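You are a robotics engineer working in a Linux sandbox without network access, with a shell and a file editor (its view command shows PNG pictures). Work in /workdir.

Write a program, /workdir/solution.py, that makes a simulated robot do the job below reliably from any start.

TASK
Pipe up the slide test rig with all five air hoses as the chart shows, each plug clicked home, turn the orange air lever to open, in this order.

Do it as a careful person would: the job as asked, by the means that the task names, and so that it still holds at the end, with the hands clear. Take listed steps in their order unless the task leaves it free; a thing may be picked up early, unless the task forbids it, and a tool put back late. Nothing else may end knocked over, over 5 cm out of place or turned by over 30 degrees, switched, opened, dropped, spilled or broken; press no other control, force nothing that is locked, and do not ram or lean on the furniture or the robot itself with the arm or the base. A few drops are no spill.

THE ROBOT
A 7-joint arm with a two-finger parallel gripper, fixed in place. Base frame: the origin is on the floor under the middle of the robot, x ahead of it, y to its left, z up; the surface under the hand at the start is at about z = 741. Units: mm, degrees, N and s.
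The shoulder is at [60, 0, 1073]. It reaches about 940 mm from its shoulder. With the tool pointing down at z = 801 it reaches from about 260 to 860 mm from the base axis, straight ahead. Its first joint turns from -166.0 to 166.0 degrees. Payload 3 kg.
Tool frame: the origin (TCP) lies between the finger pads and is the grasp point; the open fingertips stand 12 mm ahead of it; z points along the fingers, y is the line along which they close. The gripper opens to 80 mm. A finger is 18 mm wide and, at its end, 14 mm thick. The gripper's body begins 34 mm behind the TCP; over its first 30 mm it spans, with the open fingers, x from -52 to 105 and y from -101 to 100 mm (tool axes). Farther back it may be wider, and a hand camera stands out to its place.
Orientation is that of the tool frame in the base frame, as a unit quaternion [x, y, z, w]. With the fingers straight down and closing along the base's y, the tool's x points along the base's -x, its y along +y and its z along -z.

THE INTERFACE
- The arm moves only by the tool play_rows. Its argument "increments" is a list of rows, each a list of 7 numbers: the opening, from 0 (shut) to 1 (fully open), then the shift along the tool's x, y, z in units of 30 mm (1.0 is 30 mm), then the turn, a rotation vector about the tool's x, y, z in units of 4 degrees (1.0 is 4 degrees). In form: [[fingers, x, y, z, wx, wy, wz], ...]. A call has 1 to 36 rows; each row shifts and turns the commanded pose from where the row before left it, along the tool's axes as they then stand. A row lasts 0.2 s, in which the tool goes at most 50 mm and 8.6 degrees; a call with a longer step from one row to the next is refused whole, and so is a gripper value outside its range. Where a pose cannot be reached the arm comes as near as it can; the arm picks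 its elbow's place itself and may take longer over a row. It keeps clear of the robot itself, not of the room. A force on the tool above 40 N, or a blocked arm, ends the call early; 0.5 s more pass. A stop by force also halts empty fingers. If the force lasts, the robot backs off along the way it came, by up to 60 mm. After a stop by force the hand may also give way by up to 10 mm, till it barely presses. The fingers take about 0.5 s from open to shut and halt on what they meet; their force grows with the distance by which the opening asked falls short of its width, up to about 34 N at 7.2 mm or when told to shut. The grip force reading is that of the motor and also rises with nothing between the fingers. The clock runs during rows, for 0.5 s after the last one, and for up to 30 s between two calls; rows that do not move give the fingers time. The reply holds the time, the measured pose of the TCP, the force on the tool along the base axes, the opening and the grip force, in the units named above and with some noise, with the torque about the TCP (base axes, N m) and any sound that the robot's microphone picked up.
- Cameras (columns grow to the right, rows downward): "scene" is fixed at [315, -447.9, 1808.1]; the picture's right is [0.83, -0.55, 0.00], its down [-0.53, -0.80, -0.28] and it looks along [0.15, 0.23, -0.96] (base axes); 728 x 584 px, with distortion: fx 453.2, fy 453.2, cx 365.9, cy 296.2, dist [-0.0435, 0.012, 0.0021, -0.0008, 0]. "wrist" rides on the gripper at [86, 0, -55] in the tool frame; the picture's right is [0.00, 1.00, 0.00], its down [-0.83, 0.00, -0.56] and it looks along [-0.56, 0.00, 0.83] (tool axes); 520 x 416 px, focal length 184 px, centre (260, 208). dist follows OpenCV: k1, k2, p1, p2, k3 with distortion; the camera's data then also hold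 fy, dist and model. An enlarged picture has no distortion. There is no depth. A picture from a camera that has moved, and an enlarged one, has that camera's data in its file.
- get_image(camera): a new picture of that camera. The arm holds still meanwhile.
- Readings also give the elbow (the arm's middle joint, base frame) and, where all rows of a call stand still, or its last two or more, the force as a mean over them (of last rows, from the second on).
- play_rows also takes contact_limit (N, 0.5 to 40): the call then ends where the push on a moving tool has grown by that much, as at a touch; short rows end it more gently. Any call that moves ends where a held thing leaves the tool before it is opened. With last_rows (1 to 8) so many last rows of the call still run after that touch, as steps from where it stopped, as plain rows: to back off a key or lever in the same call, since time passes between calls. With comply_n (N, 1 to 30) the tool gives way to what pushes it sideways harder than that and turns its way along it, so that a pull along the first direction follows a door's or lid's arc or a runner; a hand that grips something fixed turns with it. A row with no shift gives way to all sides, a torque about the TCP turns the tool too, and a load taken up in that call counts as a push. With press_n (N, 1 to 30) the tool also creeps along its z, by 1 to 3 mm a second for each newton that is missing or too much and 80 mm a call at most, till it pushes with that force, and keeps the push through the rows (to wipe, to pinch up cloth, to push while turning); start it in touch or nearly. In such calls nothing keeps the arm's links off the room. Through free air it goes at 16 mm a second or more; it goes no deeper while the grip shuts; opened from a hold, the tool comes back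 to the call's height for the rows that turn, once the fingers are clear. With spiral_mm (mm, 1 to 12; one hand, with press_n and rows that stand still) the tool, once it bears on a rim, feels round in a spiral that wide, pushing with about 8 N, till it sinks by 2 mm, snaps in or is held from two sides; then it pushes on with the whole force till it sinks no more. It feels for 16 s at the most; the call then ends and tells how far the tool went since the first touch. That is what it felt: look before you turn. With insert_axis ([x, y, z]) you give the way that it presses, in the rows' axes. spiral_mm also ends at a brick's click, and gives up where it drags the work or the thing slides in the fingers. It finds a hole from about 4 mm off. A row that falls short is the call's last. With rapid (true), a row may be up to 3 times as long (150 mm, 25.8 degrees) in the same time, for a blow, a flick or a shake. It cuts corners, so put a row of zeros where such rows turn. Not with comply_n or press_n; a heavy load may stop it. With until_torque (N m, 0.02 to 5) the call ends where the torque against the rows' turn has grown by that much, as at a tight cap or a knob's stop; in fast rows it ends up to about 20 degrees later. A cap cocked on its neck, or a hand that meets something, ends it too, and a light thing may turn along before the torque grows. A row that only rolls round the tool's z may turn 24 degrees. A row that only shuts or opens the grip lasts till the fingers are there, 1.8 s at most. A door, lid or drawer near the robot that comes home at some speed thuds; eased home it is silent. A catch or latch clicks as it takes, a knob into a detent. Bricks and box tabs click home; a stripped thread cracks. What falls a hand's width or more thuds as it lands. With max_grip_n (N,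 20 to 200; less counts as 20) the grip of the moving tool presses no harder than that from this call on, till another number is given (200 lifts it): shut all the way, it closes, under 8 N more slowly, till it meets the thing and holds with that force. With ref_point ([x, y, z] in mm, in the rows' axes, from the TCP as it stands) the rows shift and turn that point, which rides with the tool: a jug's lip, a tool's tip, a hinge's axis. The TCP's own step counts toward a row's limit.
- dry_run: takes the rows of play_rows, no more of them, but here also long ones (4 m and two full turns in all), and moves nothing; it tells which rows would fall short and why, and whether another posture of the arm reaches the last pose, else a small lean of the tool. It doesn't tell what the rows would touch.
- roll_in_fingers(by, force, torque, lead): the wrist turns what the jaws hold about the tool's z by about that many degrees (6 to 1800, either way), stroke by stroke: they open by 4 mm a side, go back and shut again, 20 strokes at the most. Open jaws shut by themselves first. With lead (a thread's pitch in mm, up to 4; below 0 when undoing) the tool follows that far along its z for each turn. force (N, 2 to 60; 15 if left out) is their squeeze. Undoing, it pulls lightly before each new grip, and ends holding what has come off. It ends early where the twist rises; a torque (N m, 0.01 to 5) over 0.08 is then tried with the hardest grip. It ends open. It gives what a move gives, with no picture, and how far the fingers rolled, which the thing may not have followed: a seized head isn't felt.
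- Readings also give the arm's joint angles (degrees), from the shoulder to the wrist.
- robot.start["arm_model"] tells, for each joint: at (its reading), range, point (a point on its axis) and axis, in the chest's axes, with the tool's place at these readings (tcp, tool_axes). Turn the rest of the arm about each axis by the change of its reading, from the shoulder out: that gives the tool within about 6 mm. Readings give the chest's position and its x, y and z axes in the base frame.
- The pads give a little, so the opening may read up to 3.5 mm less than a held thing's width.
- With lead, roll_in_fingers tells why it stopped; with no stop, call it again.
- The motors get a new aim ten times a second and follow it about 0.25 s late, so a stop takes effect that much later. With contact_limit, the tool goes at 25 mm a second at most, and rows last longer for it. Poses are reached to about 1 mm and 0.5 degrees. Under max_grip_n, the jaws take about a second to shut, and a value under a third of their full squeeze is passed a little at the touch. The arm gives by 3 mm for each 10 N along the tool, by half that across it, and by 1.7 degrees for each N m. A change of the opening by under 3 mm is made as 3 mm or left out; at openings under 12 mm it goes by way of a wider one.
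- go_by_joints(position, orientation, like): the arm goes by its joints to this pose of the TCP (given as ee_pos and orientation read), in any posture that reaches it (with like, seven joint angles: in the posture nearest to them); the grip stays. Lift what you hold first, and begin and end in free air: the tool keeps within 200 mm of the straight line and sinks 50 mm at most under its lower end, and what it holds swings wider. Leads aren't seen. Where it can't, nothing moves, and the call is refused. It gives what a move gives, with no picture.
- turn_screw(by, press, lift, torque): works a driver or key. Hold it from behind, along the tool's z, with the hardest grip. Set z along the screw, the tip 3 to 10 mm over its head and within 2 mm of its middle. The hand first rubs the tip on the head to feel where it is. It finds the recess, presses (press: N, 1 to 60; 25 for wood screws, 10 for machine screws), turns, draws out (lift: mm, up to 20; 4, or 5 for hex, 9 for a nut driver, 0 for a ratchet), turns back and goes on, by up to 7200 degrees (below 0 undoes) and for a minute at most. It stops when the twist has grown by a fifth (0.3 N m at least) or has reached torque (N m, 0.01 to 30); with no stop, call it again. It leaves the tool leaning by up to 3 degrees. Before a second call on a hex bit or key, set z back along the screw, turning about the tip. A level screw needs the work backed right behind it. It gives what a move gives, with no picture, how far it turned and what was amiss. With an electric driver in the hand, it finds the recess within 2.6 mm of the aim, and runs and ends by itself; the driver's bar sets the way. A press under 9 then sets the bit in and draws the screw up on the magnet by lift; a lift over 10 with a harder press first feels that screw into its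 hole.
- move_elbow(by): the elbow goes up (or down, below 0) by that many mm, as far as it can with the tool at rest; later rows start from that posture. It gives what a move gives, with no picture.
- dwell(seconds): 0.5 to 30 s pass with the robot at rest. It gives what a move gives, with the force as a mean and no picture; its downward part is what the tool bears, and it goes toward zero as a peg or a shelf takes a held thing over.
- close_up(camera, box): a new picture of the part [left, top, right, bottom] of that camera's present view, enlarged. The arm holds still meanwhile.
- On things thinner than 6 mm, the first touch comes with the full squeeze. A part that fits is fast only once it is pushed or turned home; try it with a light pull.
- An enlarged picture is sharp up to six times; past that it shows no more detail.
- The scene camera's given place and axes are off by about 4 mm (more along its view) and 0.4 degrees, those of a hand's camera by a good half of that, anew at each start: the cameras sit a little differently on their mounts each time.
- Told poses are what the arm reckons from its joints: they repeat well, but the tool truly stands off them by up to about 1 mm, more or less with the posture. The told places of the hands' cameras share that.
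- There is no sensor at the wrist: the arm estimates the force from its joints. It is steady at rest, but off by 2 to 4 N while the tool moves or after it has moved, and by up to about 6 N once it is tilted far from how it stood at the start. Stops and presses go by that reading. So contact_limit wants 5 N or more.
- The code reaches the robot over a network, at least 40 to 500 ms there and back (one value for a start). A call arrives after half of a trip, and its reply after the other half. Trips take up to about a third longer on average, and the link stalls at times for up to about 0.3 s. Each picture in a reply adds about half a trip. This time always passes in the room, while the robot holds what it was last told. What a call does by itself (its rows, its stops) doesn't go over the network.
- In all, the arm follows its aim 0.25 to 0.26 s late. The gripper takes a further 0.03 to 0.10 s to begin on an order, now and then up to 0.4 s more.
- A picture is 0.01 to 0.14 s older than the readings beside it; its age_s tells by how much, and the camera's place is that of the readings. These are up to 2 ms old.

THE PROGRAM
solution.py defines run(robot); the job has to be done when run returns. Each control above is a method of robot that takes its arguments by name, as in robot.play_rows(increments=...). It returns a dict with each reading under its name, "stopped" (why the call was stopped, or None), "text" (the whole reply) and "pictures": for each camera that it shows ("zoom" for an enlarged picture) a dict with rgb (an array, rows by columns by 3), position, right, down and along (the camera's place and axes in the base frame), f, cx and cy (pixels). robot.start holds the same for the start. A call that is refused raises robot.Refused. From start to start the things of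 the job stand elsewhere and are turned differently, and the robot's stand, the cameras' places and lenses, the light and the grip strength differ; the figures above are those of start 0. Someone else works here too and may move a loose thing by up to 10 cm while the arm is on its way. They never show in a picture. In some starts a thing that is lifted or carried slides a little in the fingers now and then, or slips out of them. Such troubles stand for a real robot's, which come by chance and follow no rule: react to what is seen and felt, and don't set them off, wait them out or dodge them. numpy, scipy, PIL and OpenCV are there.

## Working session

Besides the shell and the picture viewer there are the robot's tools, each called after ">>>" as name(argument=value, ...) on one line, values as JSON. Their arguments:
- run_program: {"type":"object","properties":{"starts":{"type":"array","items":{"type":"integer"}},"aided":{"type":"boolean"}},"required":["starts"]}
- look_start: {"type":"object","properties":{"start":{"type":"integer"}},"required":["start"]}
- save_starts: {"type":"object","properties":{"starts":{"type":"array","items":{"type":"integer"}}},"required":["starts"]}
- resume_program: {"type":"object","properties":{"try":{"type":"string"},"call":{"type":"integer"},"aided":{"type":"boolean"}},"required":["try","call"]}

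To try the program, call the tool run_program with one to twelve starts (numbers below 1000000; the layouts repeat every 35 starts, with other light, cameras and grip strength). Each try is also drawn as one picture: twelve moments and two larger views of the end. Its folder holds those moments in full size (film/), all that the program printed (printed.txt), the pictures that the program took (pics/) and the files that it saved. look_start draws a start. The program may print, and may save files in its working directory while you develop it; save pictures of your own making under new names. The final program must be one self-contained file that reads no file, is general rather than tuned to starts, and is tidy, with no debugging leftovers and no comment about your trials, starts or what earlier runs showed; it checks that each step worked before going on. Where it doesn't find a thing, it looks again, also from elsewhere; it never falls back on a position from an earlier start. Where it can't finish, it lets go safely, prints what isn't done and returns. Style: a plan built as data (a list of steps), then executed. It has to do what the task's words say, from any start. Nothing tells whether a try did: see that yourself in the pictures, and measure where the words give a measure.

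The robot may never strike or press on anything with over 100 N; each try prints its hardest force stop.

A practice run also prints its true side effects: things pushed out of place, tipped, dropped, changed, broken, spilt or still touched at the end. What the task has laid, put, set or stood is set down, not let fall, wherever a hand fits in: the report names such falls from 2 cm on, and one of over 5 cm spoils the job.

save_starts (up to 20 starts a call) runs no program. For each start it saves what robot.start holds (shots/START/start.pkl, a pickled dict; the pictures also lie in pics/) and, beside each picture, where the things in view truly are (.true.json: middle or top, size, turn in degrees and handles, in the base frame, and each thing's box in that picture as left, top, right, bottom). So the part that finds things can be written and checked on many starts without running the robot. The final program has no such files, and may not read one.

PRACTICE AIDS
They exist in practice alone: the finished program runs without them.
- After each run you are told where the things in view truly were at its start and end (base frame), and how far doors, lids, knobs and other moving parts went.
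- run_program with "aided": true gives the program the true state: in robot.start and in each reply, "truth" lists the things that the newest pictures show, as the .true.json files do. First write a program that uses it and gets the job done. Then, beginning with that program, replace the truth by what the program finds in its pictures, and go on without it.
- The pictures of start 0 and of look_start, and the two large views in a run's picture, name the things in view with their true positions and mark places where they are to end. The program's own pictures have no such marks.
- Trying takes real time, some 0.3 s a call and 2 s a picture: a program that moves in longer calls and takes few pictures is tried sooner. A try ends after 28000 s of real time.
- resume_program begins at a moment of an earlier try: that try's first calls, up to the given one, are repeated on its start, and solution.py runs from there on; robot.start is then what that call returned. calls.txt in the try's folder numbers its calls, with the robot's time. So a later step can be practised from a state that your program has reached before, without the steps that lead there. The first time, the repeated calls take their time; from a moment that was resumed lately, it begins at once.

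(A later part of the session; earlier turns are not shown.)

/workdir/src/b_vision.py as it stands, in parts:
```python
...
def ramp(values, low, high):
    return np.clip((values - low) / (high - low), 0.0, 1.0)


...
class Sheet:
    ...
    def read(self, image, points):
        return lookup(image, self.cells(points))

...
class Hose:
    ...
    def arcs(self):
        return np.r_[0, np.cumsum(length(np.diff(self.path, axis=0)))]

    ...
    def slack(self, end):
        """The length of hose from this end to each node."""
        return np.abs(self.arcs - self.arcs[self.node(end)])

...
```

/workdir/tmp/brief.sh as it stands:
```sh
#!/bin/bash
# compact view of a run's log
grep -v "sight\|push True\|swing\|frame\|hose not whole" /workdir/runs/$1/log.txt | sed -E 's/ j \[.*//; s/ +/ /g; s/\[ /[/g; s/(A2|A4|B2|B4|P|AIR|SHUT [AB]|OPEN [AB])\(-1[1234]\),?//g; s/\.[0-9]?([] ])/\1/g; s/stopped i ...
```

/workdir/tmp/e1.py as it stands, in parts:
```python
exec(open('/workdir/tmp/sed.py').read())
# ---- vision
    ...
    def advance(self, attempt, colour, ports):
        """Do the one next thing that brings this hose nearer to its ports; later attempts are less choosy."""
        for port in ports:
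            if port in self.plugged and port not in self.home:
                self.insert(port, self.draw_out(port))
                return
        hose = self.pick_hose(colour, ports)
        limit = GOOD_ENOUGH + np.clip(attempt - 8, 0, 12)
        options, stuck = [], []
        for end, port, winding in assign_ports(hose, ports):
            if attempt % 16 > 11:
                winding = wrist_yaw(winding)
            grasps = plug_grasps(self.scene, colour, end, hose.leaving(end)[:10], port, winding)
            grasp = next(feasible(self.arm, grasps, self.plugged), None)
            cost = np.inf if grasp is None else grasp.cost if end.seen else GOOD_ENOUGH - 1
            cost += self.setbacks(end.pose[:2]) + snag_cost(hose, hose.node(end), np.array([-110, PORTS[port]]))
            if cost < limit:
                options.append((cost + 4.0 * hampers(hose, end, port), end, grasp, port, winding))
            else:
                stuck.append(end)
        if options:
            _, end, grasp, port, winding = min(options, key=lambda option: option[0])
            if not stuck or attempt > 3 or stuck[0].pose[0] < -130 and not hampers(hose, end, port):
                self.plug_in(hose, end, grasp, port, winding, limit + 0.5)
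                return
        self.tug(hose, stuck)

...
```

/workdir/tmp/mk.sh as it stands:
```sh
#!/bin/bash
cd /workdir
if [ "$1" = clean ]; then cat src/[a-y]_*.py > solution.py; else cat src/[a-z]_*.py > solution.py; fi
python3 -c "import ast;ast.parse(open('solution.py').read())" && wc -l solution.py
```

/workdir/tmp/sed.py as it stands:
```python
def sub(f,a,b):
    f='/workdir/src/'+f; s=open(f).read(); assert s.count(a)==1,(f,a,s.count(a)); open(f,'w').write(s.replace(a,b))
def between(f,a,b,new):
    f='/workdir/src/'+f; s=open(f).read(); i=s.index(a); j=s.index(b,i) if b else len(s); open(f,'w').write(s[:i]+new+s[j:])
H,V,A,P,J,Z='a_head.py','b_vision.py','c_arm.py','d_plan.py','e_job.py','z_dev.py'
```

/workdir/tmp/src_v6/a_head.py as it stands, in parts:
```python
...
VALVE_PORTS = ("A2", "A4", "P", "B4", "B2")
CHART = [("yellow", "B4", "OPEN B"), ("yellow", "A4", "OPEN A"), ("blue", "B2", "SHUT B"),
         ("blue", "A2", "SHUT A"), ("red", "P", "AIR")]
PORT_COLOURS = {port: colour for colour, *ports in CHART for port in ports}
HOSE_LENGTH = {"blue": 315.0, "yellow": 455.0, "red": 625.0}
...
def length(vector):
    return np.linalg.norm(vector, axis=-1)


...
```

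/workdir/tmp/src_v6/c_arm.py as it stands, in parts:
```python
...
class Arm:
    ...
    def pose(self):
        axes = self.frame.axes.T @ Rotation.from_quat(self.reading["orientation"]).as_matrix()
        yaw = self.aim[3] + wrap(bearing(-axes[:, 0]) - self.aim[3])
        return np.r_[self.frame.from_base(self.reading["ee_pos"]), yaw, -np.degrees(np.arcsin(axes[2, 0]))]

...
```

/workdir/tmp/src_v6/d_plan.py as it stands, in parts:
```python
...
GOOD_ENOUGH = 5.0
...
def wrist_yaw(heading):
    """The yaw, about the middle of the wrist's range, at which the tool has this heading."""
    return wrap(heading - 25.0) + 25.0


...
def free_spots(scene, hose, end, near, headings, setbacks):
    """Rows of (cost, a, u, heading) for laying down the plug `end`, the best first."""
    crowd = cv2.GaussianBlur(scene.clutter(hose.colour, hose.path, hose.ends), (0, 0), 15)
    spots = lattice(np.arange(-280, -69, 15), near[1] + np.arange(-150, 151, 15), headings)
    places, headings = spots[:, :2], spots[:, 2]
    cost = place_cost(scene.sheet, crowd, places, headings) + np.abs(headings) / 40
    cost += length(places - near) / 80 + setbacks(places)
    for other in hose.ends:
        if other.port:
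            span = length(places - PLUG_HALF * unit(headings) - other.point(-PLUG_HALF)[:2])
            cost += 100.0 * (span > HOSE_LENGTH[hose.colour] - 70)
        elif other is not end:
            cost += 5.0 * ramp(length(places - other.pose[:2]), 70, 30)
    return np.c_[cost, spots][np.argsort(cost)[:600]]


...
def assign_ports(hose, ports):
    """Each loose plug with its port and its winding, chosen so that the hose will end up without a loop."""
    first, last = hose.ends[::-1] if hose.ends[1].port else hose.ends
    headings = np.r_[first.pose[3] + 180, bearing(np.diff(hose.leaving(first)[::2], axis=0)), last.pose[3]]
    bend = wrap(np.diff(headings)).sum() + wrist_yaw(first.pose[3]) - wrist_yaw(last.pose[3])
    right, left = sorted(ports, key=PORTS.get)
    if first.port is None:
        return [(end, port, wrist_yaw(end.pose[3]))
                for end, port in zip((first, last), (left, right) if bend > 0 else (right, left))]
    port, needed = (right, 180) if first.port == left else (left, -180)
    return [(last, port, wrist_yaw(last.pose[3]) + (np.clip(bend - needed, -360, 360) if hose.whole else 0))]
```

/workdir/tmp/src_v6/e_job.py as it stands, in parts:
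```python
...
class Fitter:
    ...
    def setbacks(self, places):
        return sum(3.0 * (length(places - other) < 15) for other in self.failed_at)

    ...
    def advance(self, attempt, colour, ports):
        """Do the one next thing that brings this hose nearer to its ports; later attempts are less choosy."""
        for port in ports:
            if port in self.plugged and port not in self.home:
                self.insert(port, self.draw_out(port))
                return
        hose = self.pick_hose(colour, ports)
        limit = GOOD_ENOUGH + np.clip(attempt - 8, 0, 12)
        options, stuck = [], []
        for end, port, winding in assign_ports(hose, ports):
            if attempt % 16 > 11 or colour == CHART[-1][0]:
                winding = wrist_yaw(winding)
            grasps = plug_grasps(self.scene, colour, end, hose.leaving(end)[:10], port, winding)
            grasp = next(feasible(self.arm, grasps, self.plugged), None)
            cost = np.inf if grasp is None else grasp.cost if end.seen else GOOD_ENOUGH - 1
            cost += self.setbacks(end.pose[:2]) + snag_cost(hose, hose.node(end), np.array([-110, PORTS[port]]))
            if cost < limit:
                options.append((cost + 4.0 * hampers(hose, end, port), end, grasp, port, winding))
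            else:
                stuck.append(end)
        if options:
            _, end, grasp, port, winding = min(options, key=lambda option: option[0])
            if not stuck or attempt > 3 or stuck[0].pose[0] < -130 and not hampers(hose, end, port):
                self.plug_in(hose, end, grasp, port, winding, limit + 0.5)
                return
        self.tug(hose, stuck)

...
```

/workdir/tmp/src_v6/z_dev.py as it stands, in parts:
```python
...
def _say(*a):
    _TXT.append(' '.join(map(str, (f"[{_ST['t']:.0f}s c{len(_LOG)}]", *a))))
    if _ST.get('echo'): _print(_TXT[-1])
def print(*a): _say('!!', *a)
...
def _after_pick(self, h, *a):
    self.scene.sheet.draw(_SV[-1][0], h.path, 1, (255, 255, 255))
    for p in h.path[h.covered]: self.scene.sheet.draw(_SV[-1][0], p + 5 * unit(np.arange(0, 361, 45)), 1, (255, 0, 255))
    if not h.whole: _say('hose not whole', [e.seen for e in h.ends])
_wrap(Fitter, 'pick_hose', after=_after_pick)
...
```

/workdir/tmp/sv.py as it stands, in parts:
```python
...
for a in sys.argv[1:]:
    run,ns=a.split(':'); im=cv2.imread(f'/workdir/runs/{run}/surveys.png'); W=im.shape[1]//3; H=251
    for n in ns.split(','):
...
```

View /workdir/tmp/m.png

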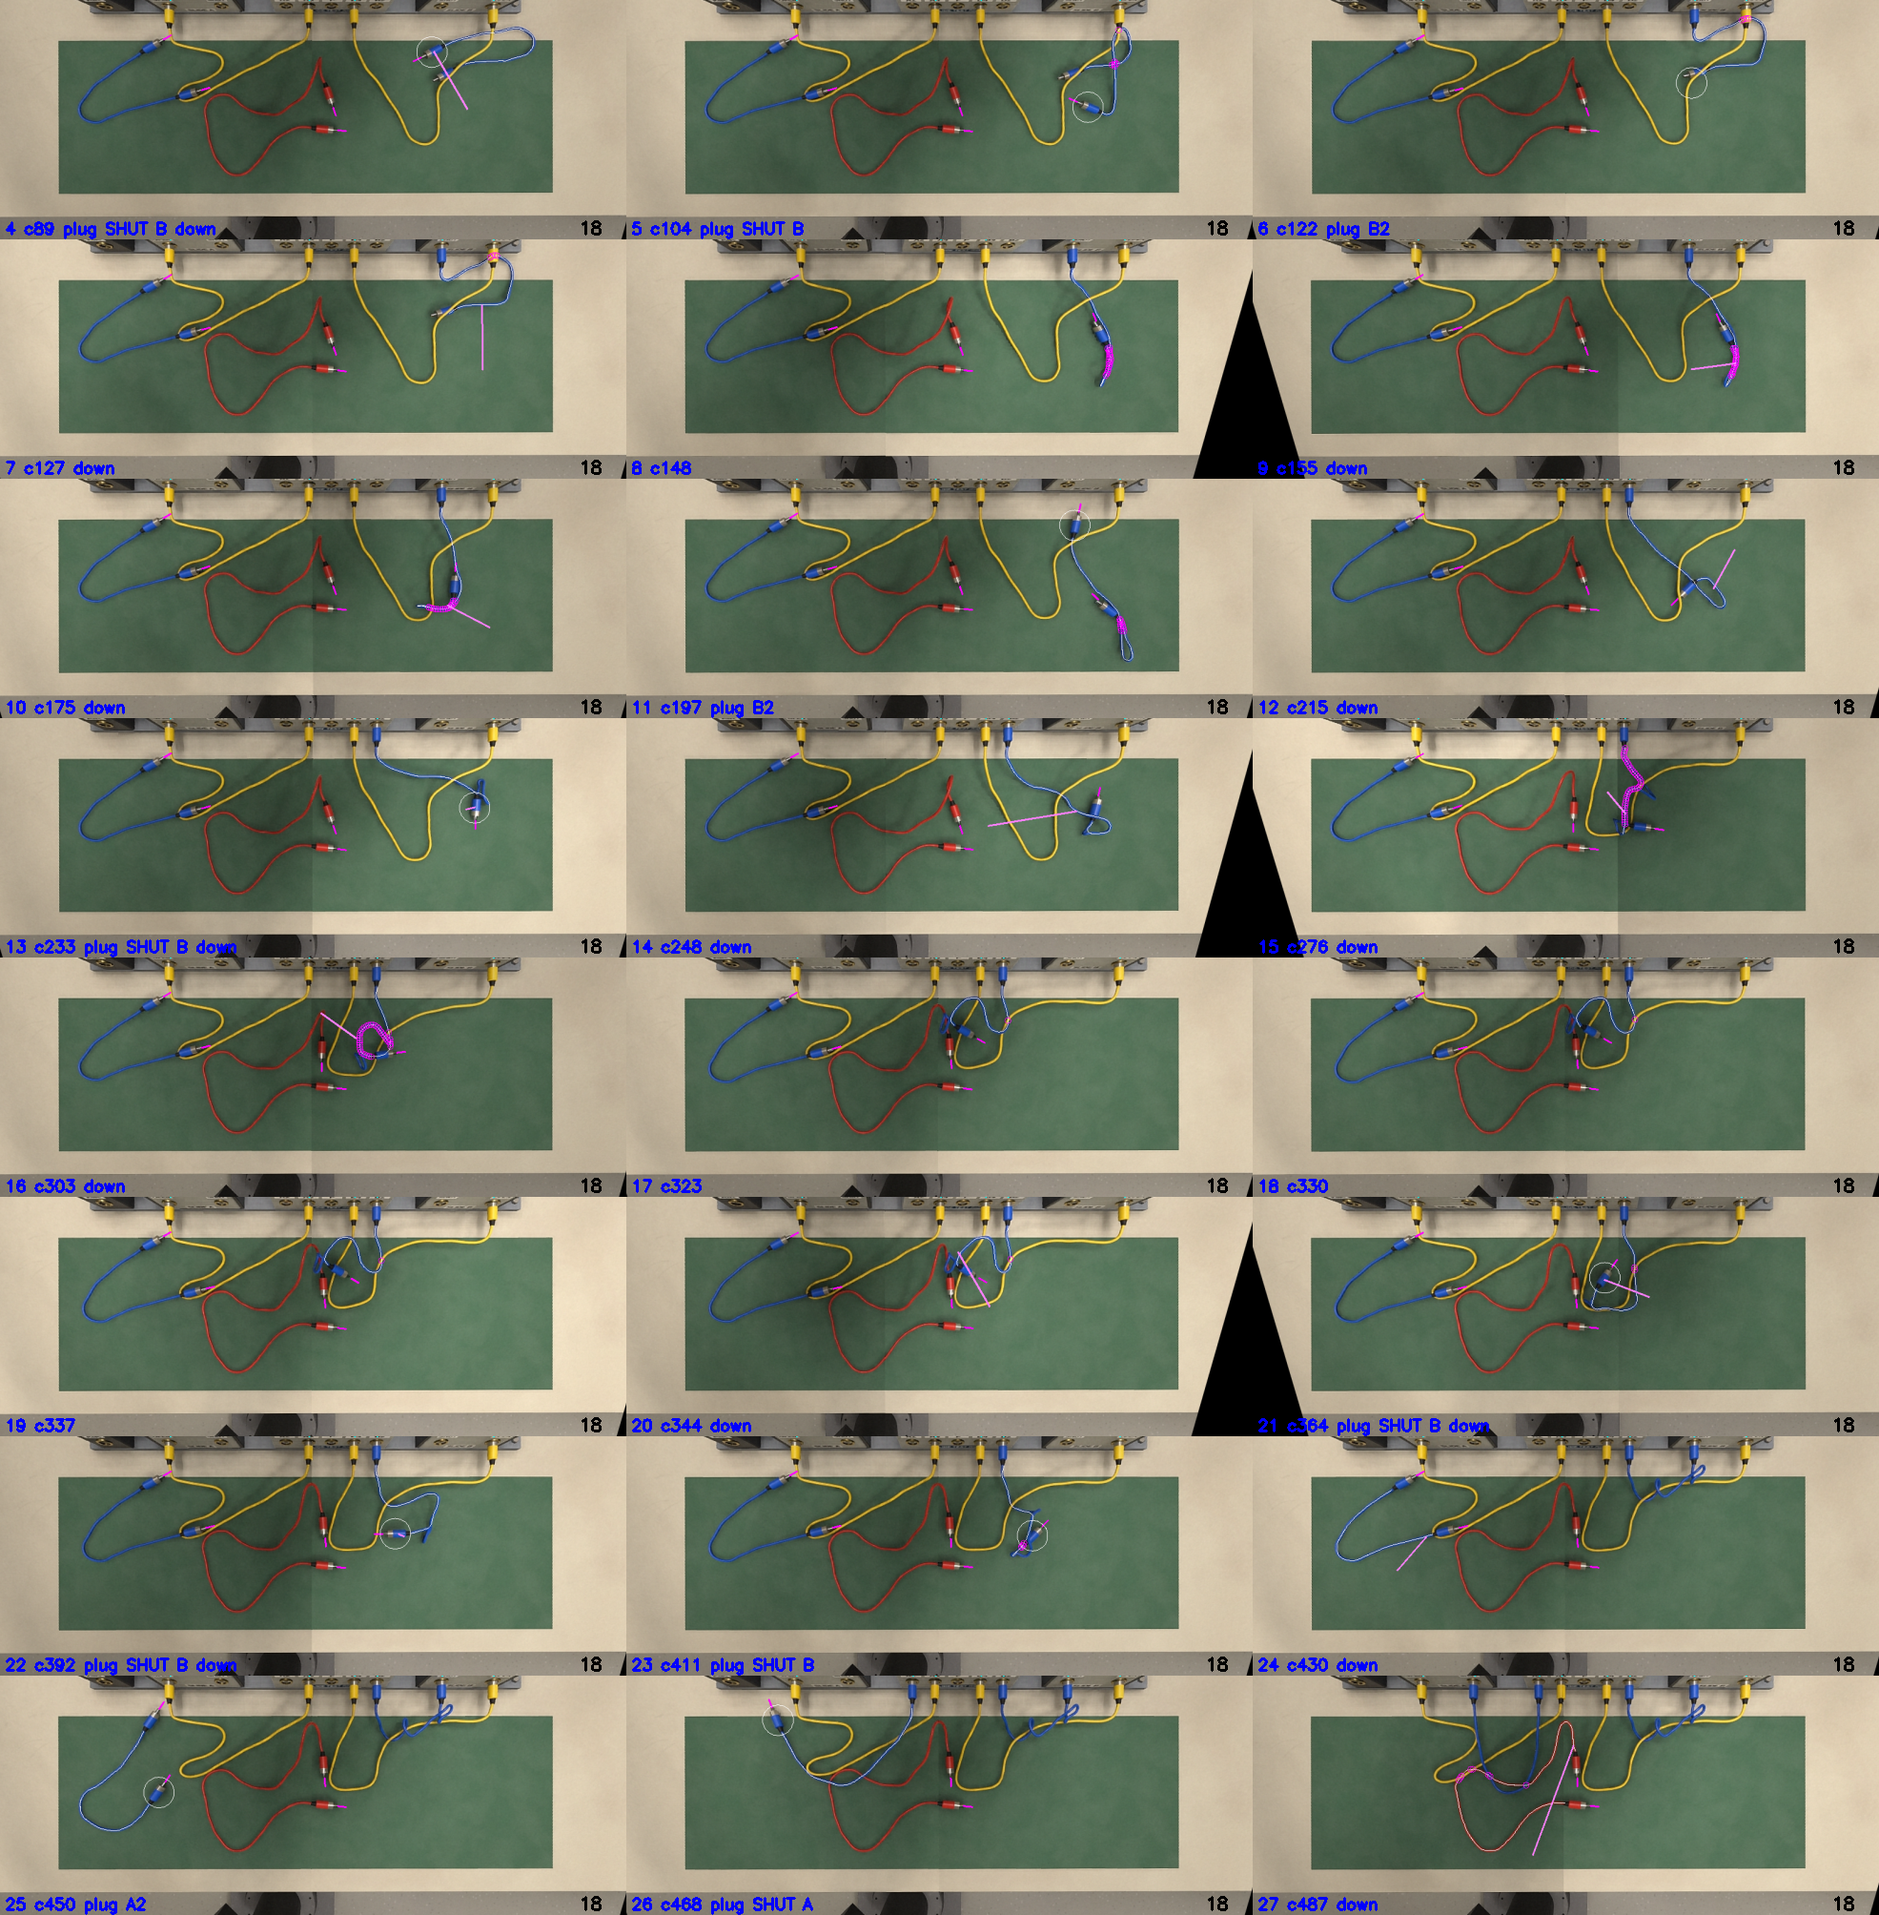

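```bash
cd /workdir; python3 - <<'E'
import cv2,numpy as np,glob,re
ims={}
for d in sorted(glob.glob('runs/0*_start*')):
    n=int(d.split('start')[1])%35; r=int(d[5:8])
    if 25<=r<=30 or r<10: continue
    im=cv2.imread(d+'/surveys.png')
    if im is not None and im.shape[1]==1971: ims[n]=im[:251,:657].copy()
out=[]
for n in sorted(ims):
    im=cv2.resize(ims[n][:235,30:620],None,fx=0.66,fy=0.66,interpolation=cv2.INTER_AREA); cv2.putText(im,str(n),(3,148),0,0.6,(0,0,255),2); out.append(im)
print(sorted(ims)); out+=[out[0]*0]*(-len(out)%5)
cv2.imwrite('tmp/m.png',np.vstack([np.hstack(out[k:k+5]) for k in range(0,len(out),5)]))
E
```

```text
[0, 1, 2, 3, 4, 5, 6, 7, 8, 9, 10, 11, 12, 13, 14, 15, 16, 17, 18, 19, 20, 21, 22, 23, 24, 25, 26, 27, 28, 29, 30, 31, 32, 33, 34][ WARN:0@0.015] global loadsave.cpp:275 findDecoder imread_('runs/010_start11/surveys.png'): can't open/read file: check file path/integrity
[ WARN:0@0.015] global loadsave.cpp:275 findDecoder imread_('runs/010_start4/surveys.png'): can't open/read file: check file path/integrity
[ WARN:0@0.015] global loadsave.cpp:275 findDecoder imread_('runs/010_start6/surveys.png'): can't open/read file: check file path/integrity
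[ WARN:0@0.015] global loadsave.cpp:275 findDecoder imread_('runs/011_start6/surveys.png'): can't open/read file: check file path/integrity
[ WARN:0@0.015] global loadsave.cpp:275 findDecoder imread_('runs/012_start6/surveys.png'): can't open/read file: check file path/integrity
[ WARN:0@0.015] global loadsave.cpp:275 findDecoder imread_('runs/013_start6/surveys.png'): can't open/read file: check file path/integrity
[ WARN:0@0.015] global loadsave.cpp:275 findDecoder imread_('runs/014_start6/surveys.png'): can't open/read file: check file path/integrity
[ WARN:0@2.721] global loadsave.cpp:275 findDecoder imread_('runs/018_start31/surveys.png'): can't open/read file: check file path/integrity
[ WARN:0@2.724] global loadsave.cpp:275 findDecoder imread_('runs/019_start10/surveys.png'): can't open/read file: check file path/integrity
[ WARN:0@2.724] global loadsave.cpp:275 findDecoder imread_('runs/020_start31/surveys.png'): can't open/read file: check file path/integrity
[ WARN:0@2.725] global loadsave.cpp:275 findDecoder imread_('runs/021_start10/surveys.png'): can't open/read file: check file path/integrity
```

View /workdir/tmp/m.png

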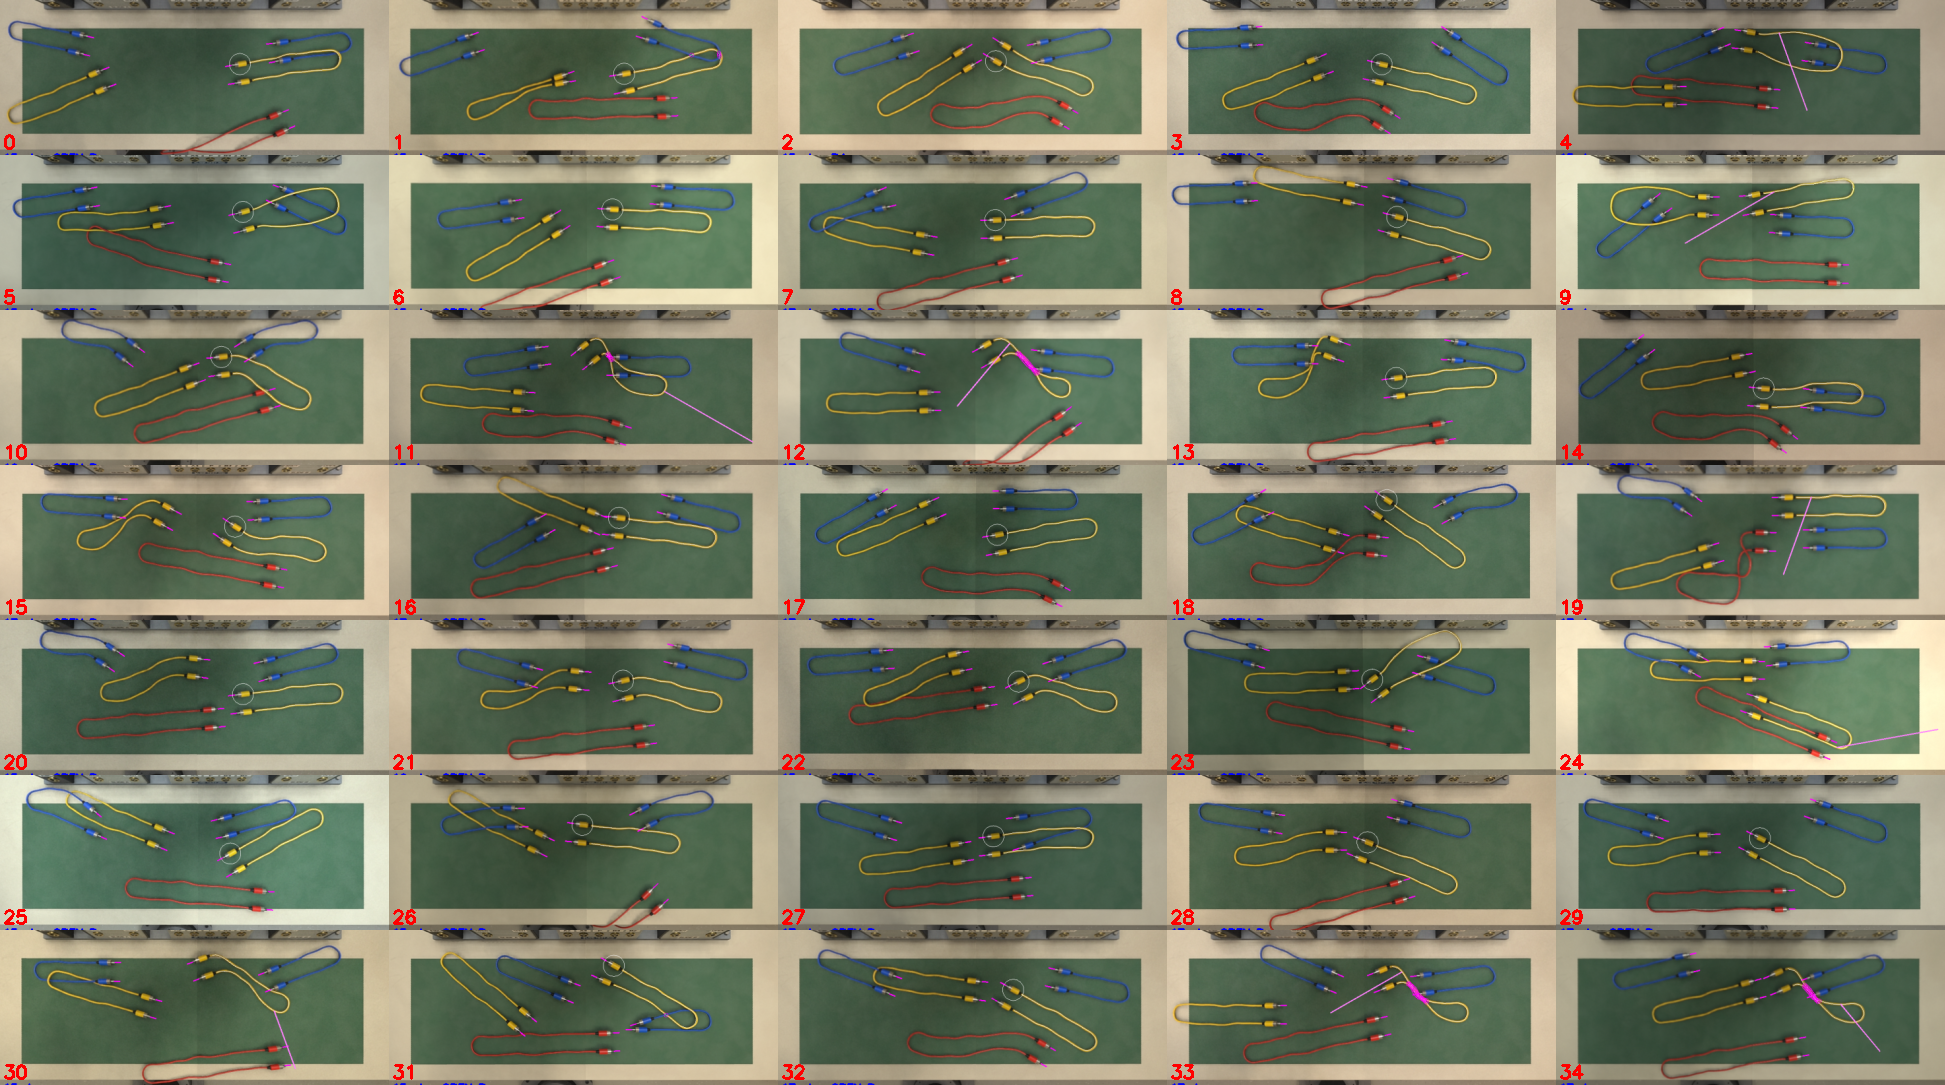

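```bash
cd /workdir; python3 - <<'E'
exec(open('tmp/sed.py').read())
sub(J,"            if attempt % 16 > 11 or colour == CHART[-1][0]:\n","            if attempt % 16 > 11:\n")
sub(P,"""    return [(last, port, wrist_yaw(last.pose[3]) + (np.clip(bend - needed, -360, 360) if hose.whole else 0))]""",
"""    all_seen = hose.whole and abs(hose.arcs[-1] - HOSE_LENGTH[hose.colour]) < 35
    return [(last, port, wrist_yaw(last.pose[3]) + (np.clip(bend - needed, -360, 360) if all_seen else 0))]""")
sub(J,"limit = GOOD_ENOUGH + np.clip(attempt - 8, 0, 12)","limit = GOOD_ENOUGH + np.clip(attempt - 4, 0, 12)")
sub(J,"""            else:
                stuck.append(end)
""","""            if cost >= limit or not end.seen:
                stuck.append(end)
""")
sub(P,"""    cost += length(places - near) / 80 + setbacks(places)
""","""    cost += length(places - near) / 80 + setbacks(places)
    gaps = length(places[:, None] - hose.path[hose.slack(end) > 90]).min(axis=1, initial=np.inf)
    cost += 3.0 * ramp(gaps, 80, 25)
""")
sub(H,'''CHART = [("yellow", "B4", "OPEN B"), ("yellow", "A4", "OPEN A"), ("blue", "B2", "SHUT B"),
         ("blue", "A2", "SHUT A"), ("red", "P", "AIR")]''','''CHART = [("blue", "B2", "SHUT B"), ("yellow", "B4", "OPEN B"), ("yellow", "A4", "OPEN A"),
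         ("blue", "A2", "SHUT A"), ("red", "P", "AIR")]''')
sub(Z,"""    if not h.whole: _say('hose not whole', [e.seen for e in h.ends])""","""    _say('hose not whole' if not h.whole else 'hose length', round(h.arcs[-1] - HOSE_LENGTH[h.colour]), [e.seen for e in h.ends])""")
E
sed -i 's/hose not whole"/hose not whole\\|hose length"/' tmp/brief.sh; tmp/mk.sh; tmp/brief.sh 032_start34 110 | grep -v "took\|strand\|changed by\|set down" | sed -n '1,50p'
```

```text
1652 solution.py
[26s c17] survey 0 b:(-83 194 -76),(-129 -136 109),(-87 -122 109),(-41 204 -78) y:(-121 -46 113),(-81 -29 114)
[26s c17] TUG yellow [array([-120.6, -46.2, 113 ])]
[58s c35] survey 1 b:(-147 -149 128),(-84 194 -76),(-88 -122 109),(-41 203 -77) y:(-169 -132 100),(-187 -110 9
[58s c35] TUG yellow [array([-169.5, -131.6, 100 ])]
[87s c53] !! A hose hangs on a finger; laying it off.
[87s c53] shed -1 [-278 -378 860 75 0]
[101s c62] !! A hose hangs on a finger; laying it off.
[101s c62] shed 1 [-178 -311 871 75 -0]
[114s c71] !! A hose hangs on a finger; laying it off.
[114s c71] shed 1 [-223 -289 870 75 0]
[127s c80] !! A hose hangs on a finger; laying it off.
[127s c80] shed -1 [-265 -277 870 75 -0]
[140s c87] survey 2 b:(-83 194 -75),(-147 -149 128),(-87 -122 107),(-41 203 -76) y:(-222 -198 126),(-186 -174 
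[140s c87] TUG yellow [array([-222.4, -198.5, 126])]
[169s c105] !! A hose hangs on a finger; laying it off.
[169s c105] shed -1 [-294 -422 861 65 0]
[184s c114] !! A hose hangs on a finger; laying it off.
[184s c114] shed 1 [-183 -318 870 65 0]
[196s c123] !! A hose hangs on a finger; laying it off.
[196s c123] shed 1 [-224 -281 870 65 0]
[210s c132] !! A hose hangs on a finger; laying it off.
[210s c132] shed -1 [-265 -262 871 65 0]
[222s c139] survey 3 b:(-83 194 -77),(-147 -149 127),(-87 -122 108),(-41 203 -77) y:(-246 -234 100),(-194 -242
[222s c139] PLUG yellow OPEN B [-193 -242 109] cost 0 [-191 -249 757 109 12 ] lag 0 wind 109
[256s c157] survey 4 b:(-147 -149 128),(-84 194 -77),(-87 -122 108),(-41 204 -77) y:(-246 -234 98),(-105 45 -7
[256s c157] PLUG yellow B4 [-246 -233 98] cost 0 [-245 -240 757 98 12 ] lag 0 wind 98
[291s c175] survey 5 b:(-83 194 -76),(-147 -149 127),(-41 203 -78),(-87 -122 108) y:(-105 45 -73),(-147 33 -75
[291s c175] PLUG yellow OPEN A [-104 44 -73] cost 0 [-106 51 757 -73 12 ] lag 0 wind -73
[324s c193] survey 6 b:(-84 194 -77),(-147 -149 128),(-87 -122 108),(-41 203 -77) y:(-147 33 -74) r:(-286 -71 
[324s c193] PLUG yellow A4 [-147 33 -74] cost 0 [-149 39 757 -74 12 ] lag 0 wind -74
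[354s c211] survey 7 b:(-147 -149 127),(-87 -122 108),(-41 203 -77) y: r:(-286 -71 -79),(-243 -63 -80)
[354s c211] PLUG blue B2 [-147 -148 127] cost 0 [-142 -154 757 127 12 ] lag 0 wind 127
[389s c229] survey 8 b:(-85 -122 106),(-41 203 -76) y: r:(-286 -71 -80),(-243 -63 -79)
[389s c229] TUG blue [array([-85.2, -121.5, 105])]
[398s c232] !! connect blue B2 SHUT B: the arm did not arrive (None)
[402s c236] survey 9 b:(-85 -121 106),(-41 204 -76) y: r:(-286 -70 -80),(-243 -63 -79)
[402s c236] TUG blue [array([-84.8, -121.2, 106])]
[436s c256] survey 10 b:(-125 -94 -27),(-41 203 -77) y: r:(-286 -71 -79),(-243 -63 -79)
[436s c256] PLUG blue SHUT B [-124 -93 -26] cost 0 [-130 -90 757 -26 12 ] lag 0 wind -27
[465s c274] survey 11 b:(-41 203 -77) y: r:(-286 -71 -79),(-243 -63 -79)
[465s c274] TUG blue [array([-40.7, 203.2, -76])]
[494s c292] !! A hose hangs on a finger; laying it off.
[494s c292] shed -1 [-268 451 862 -46 0]
[510s c303] survey 12 b:(-87 452 -16),(-177 355 -49) y: r:(-286 -70 -79),(-243 -63 -80)
[510s c303] PLUG blue A2 [-176 355 -48] cost 0 [-181 360 757 -48 12 ] lag 0 wind -49
[542s c321] survey 13 b:(-105 383 77) y: r:(-286 -70 -80),(-243 -63 -80)
[542s c321] PLUG blue SHUT A [-105 383 77] cost 0 [-106 376 757 77 12 ] lag 0 wind 77
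[573s c339] survey 14 b: y: r:(-286 -71 -80),(-243 -63 -79)
[573s c339] PLUG red AIR [-243 -62 -79] cost 1 [-244 -58 757 -49 20 ] lag 0 wind -79
[605s c357] survey 15 b: y: r:(-286 -71 -79)
```

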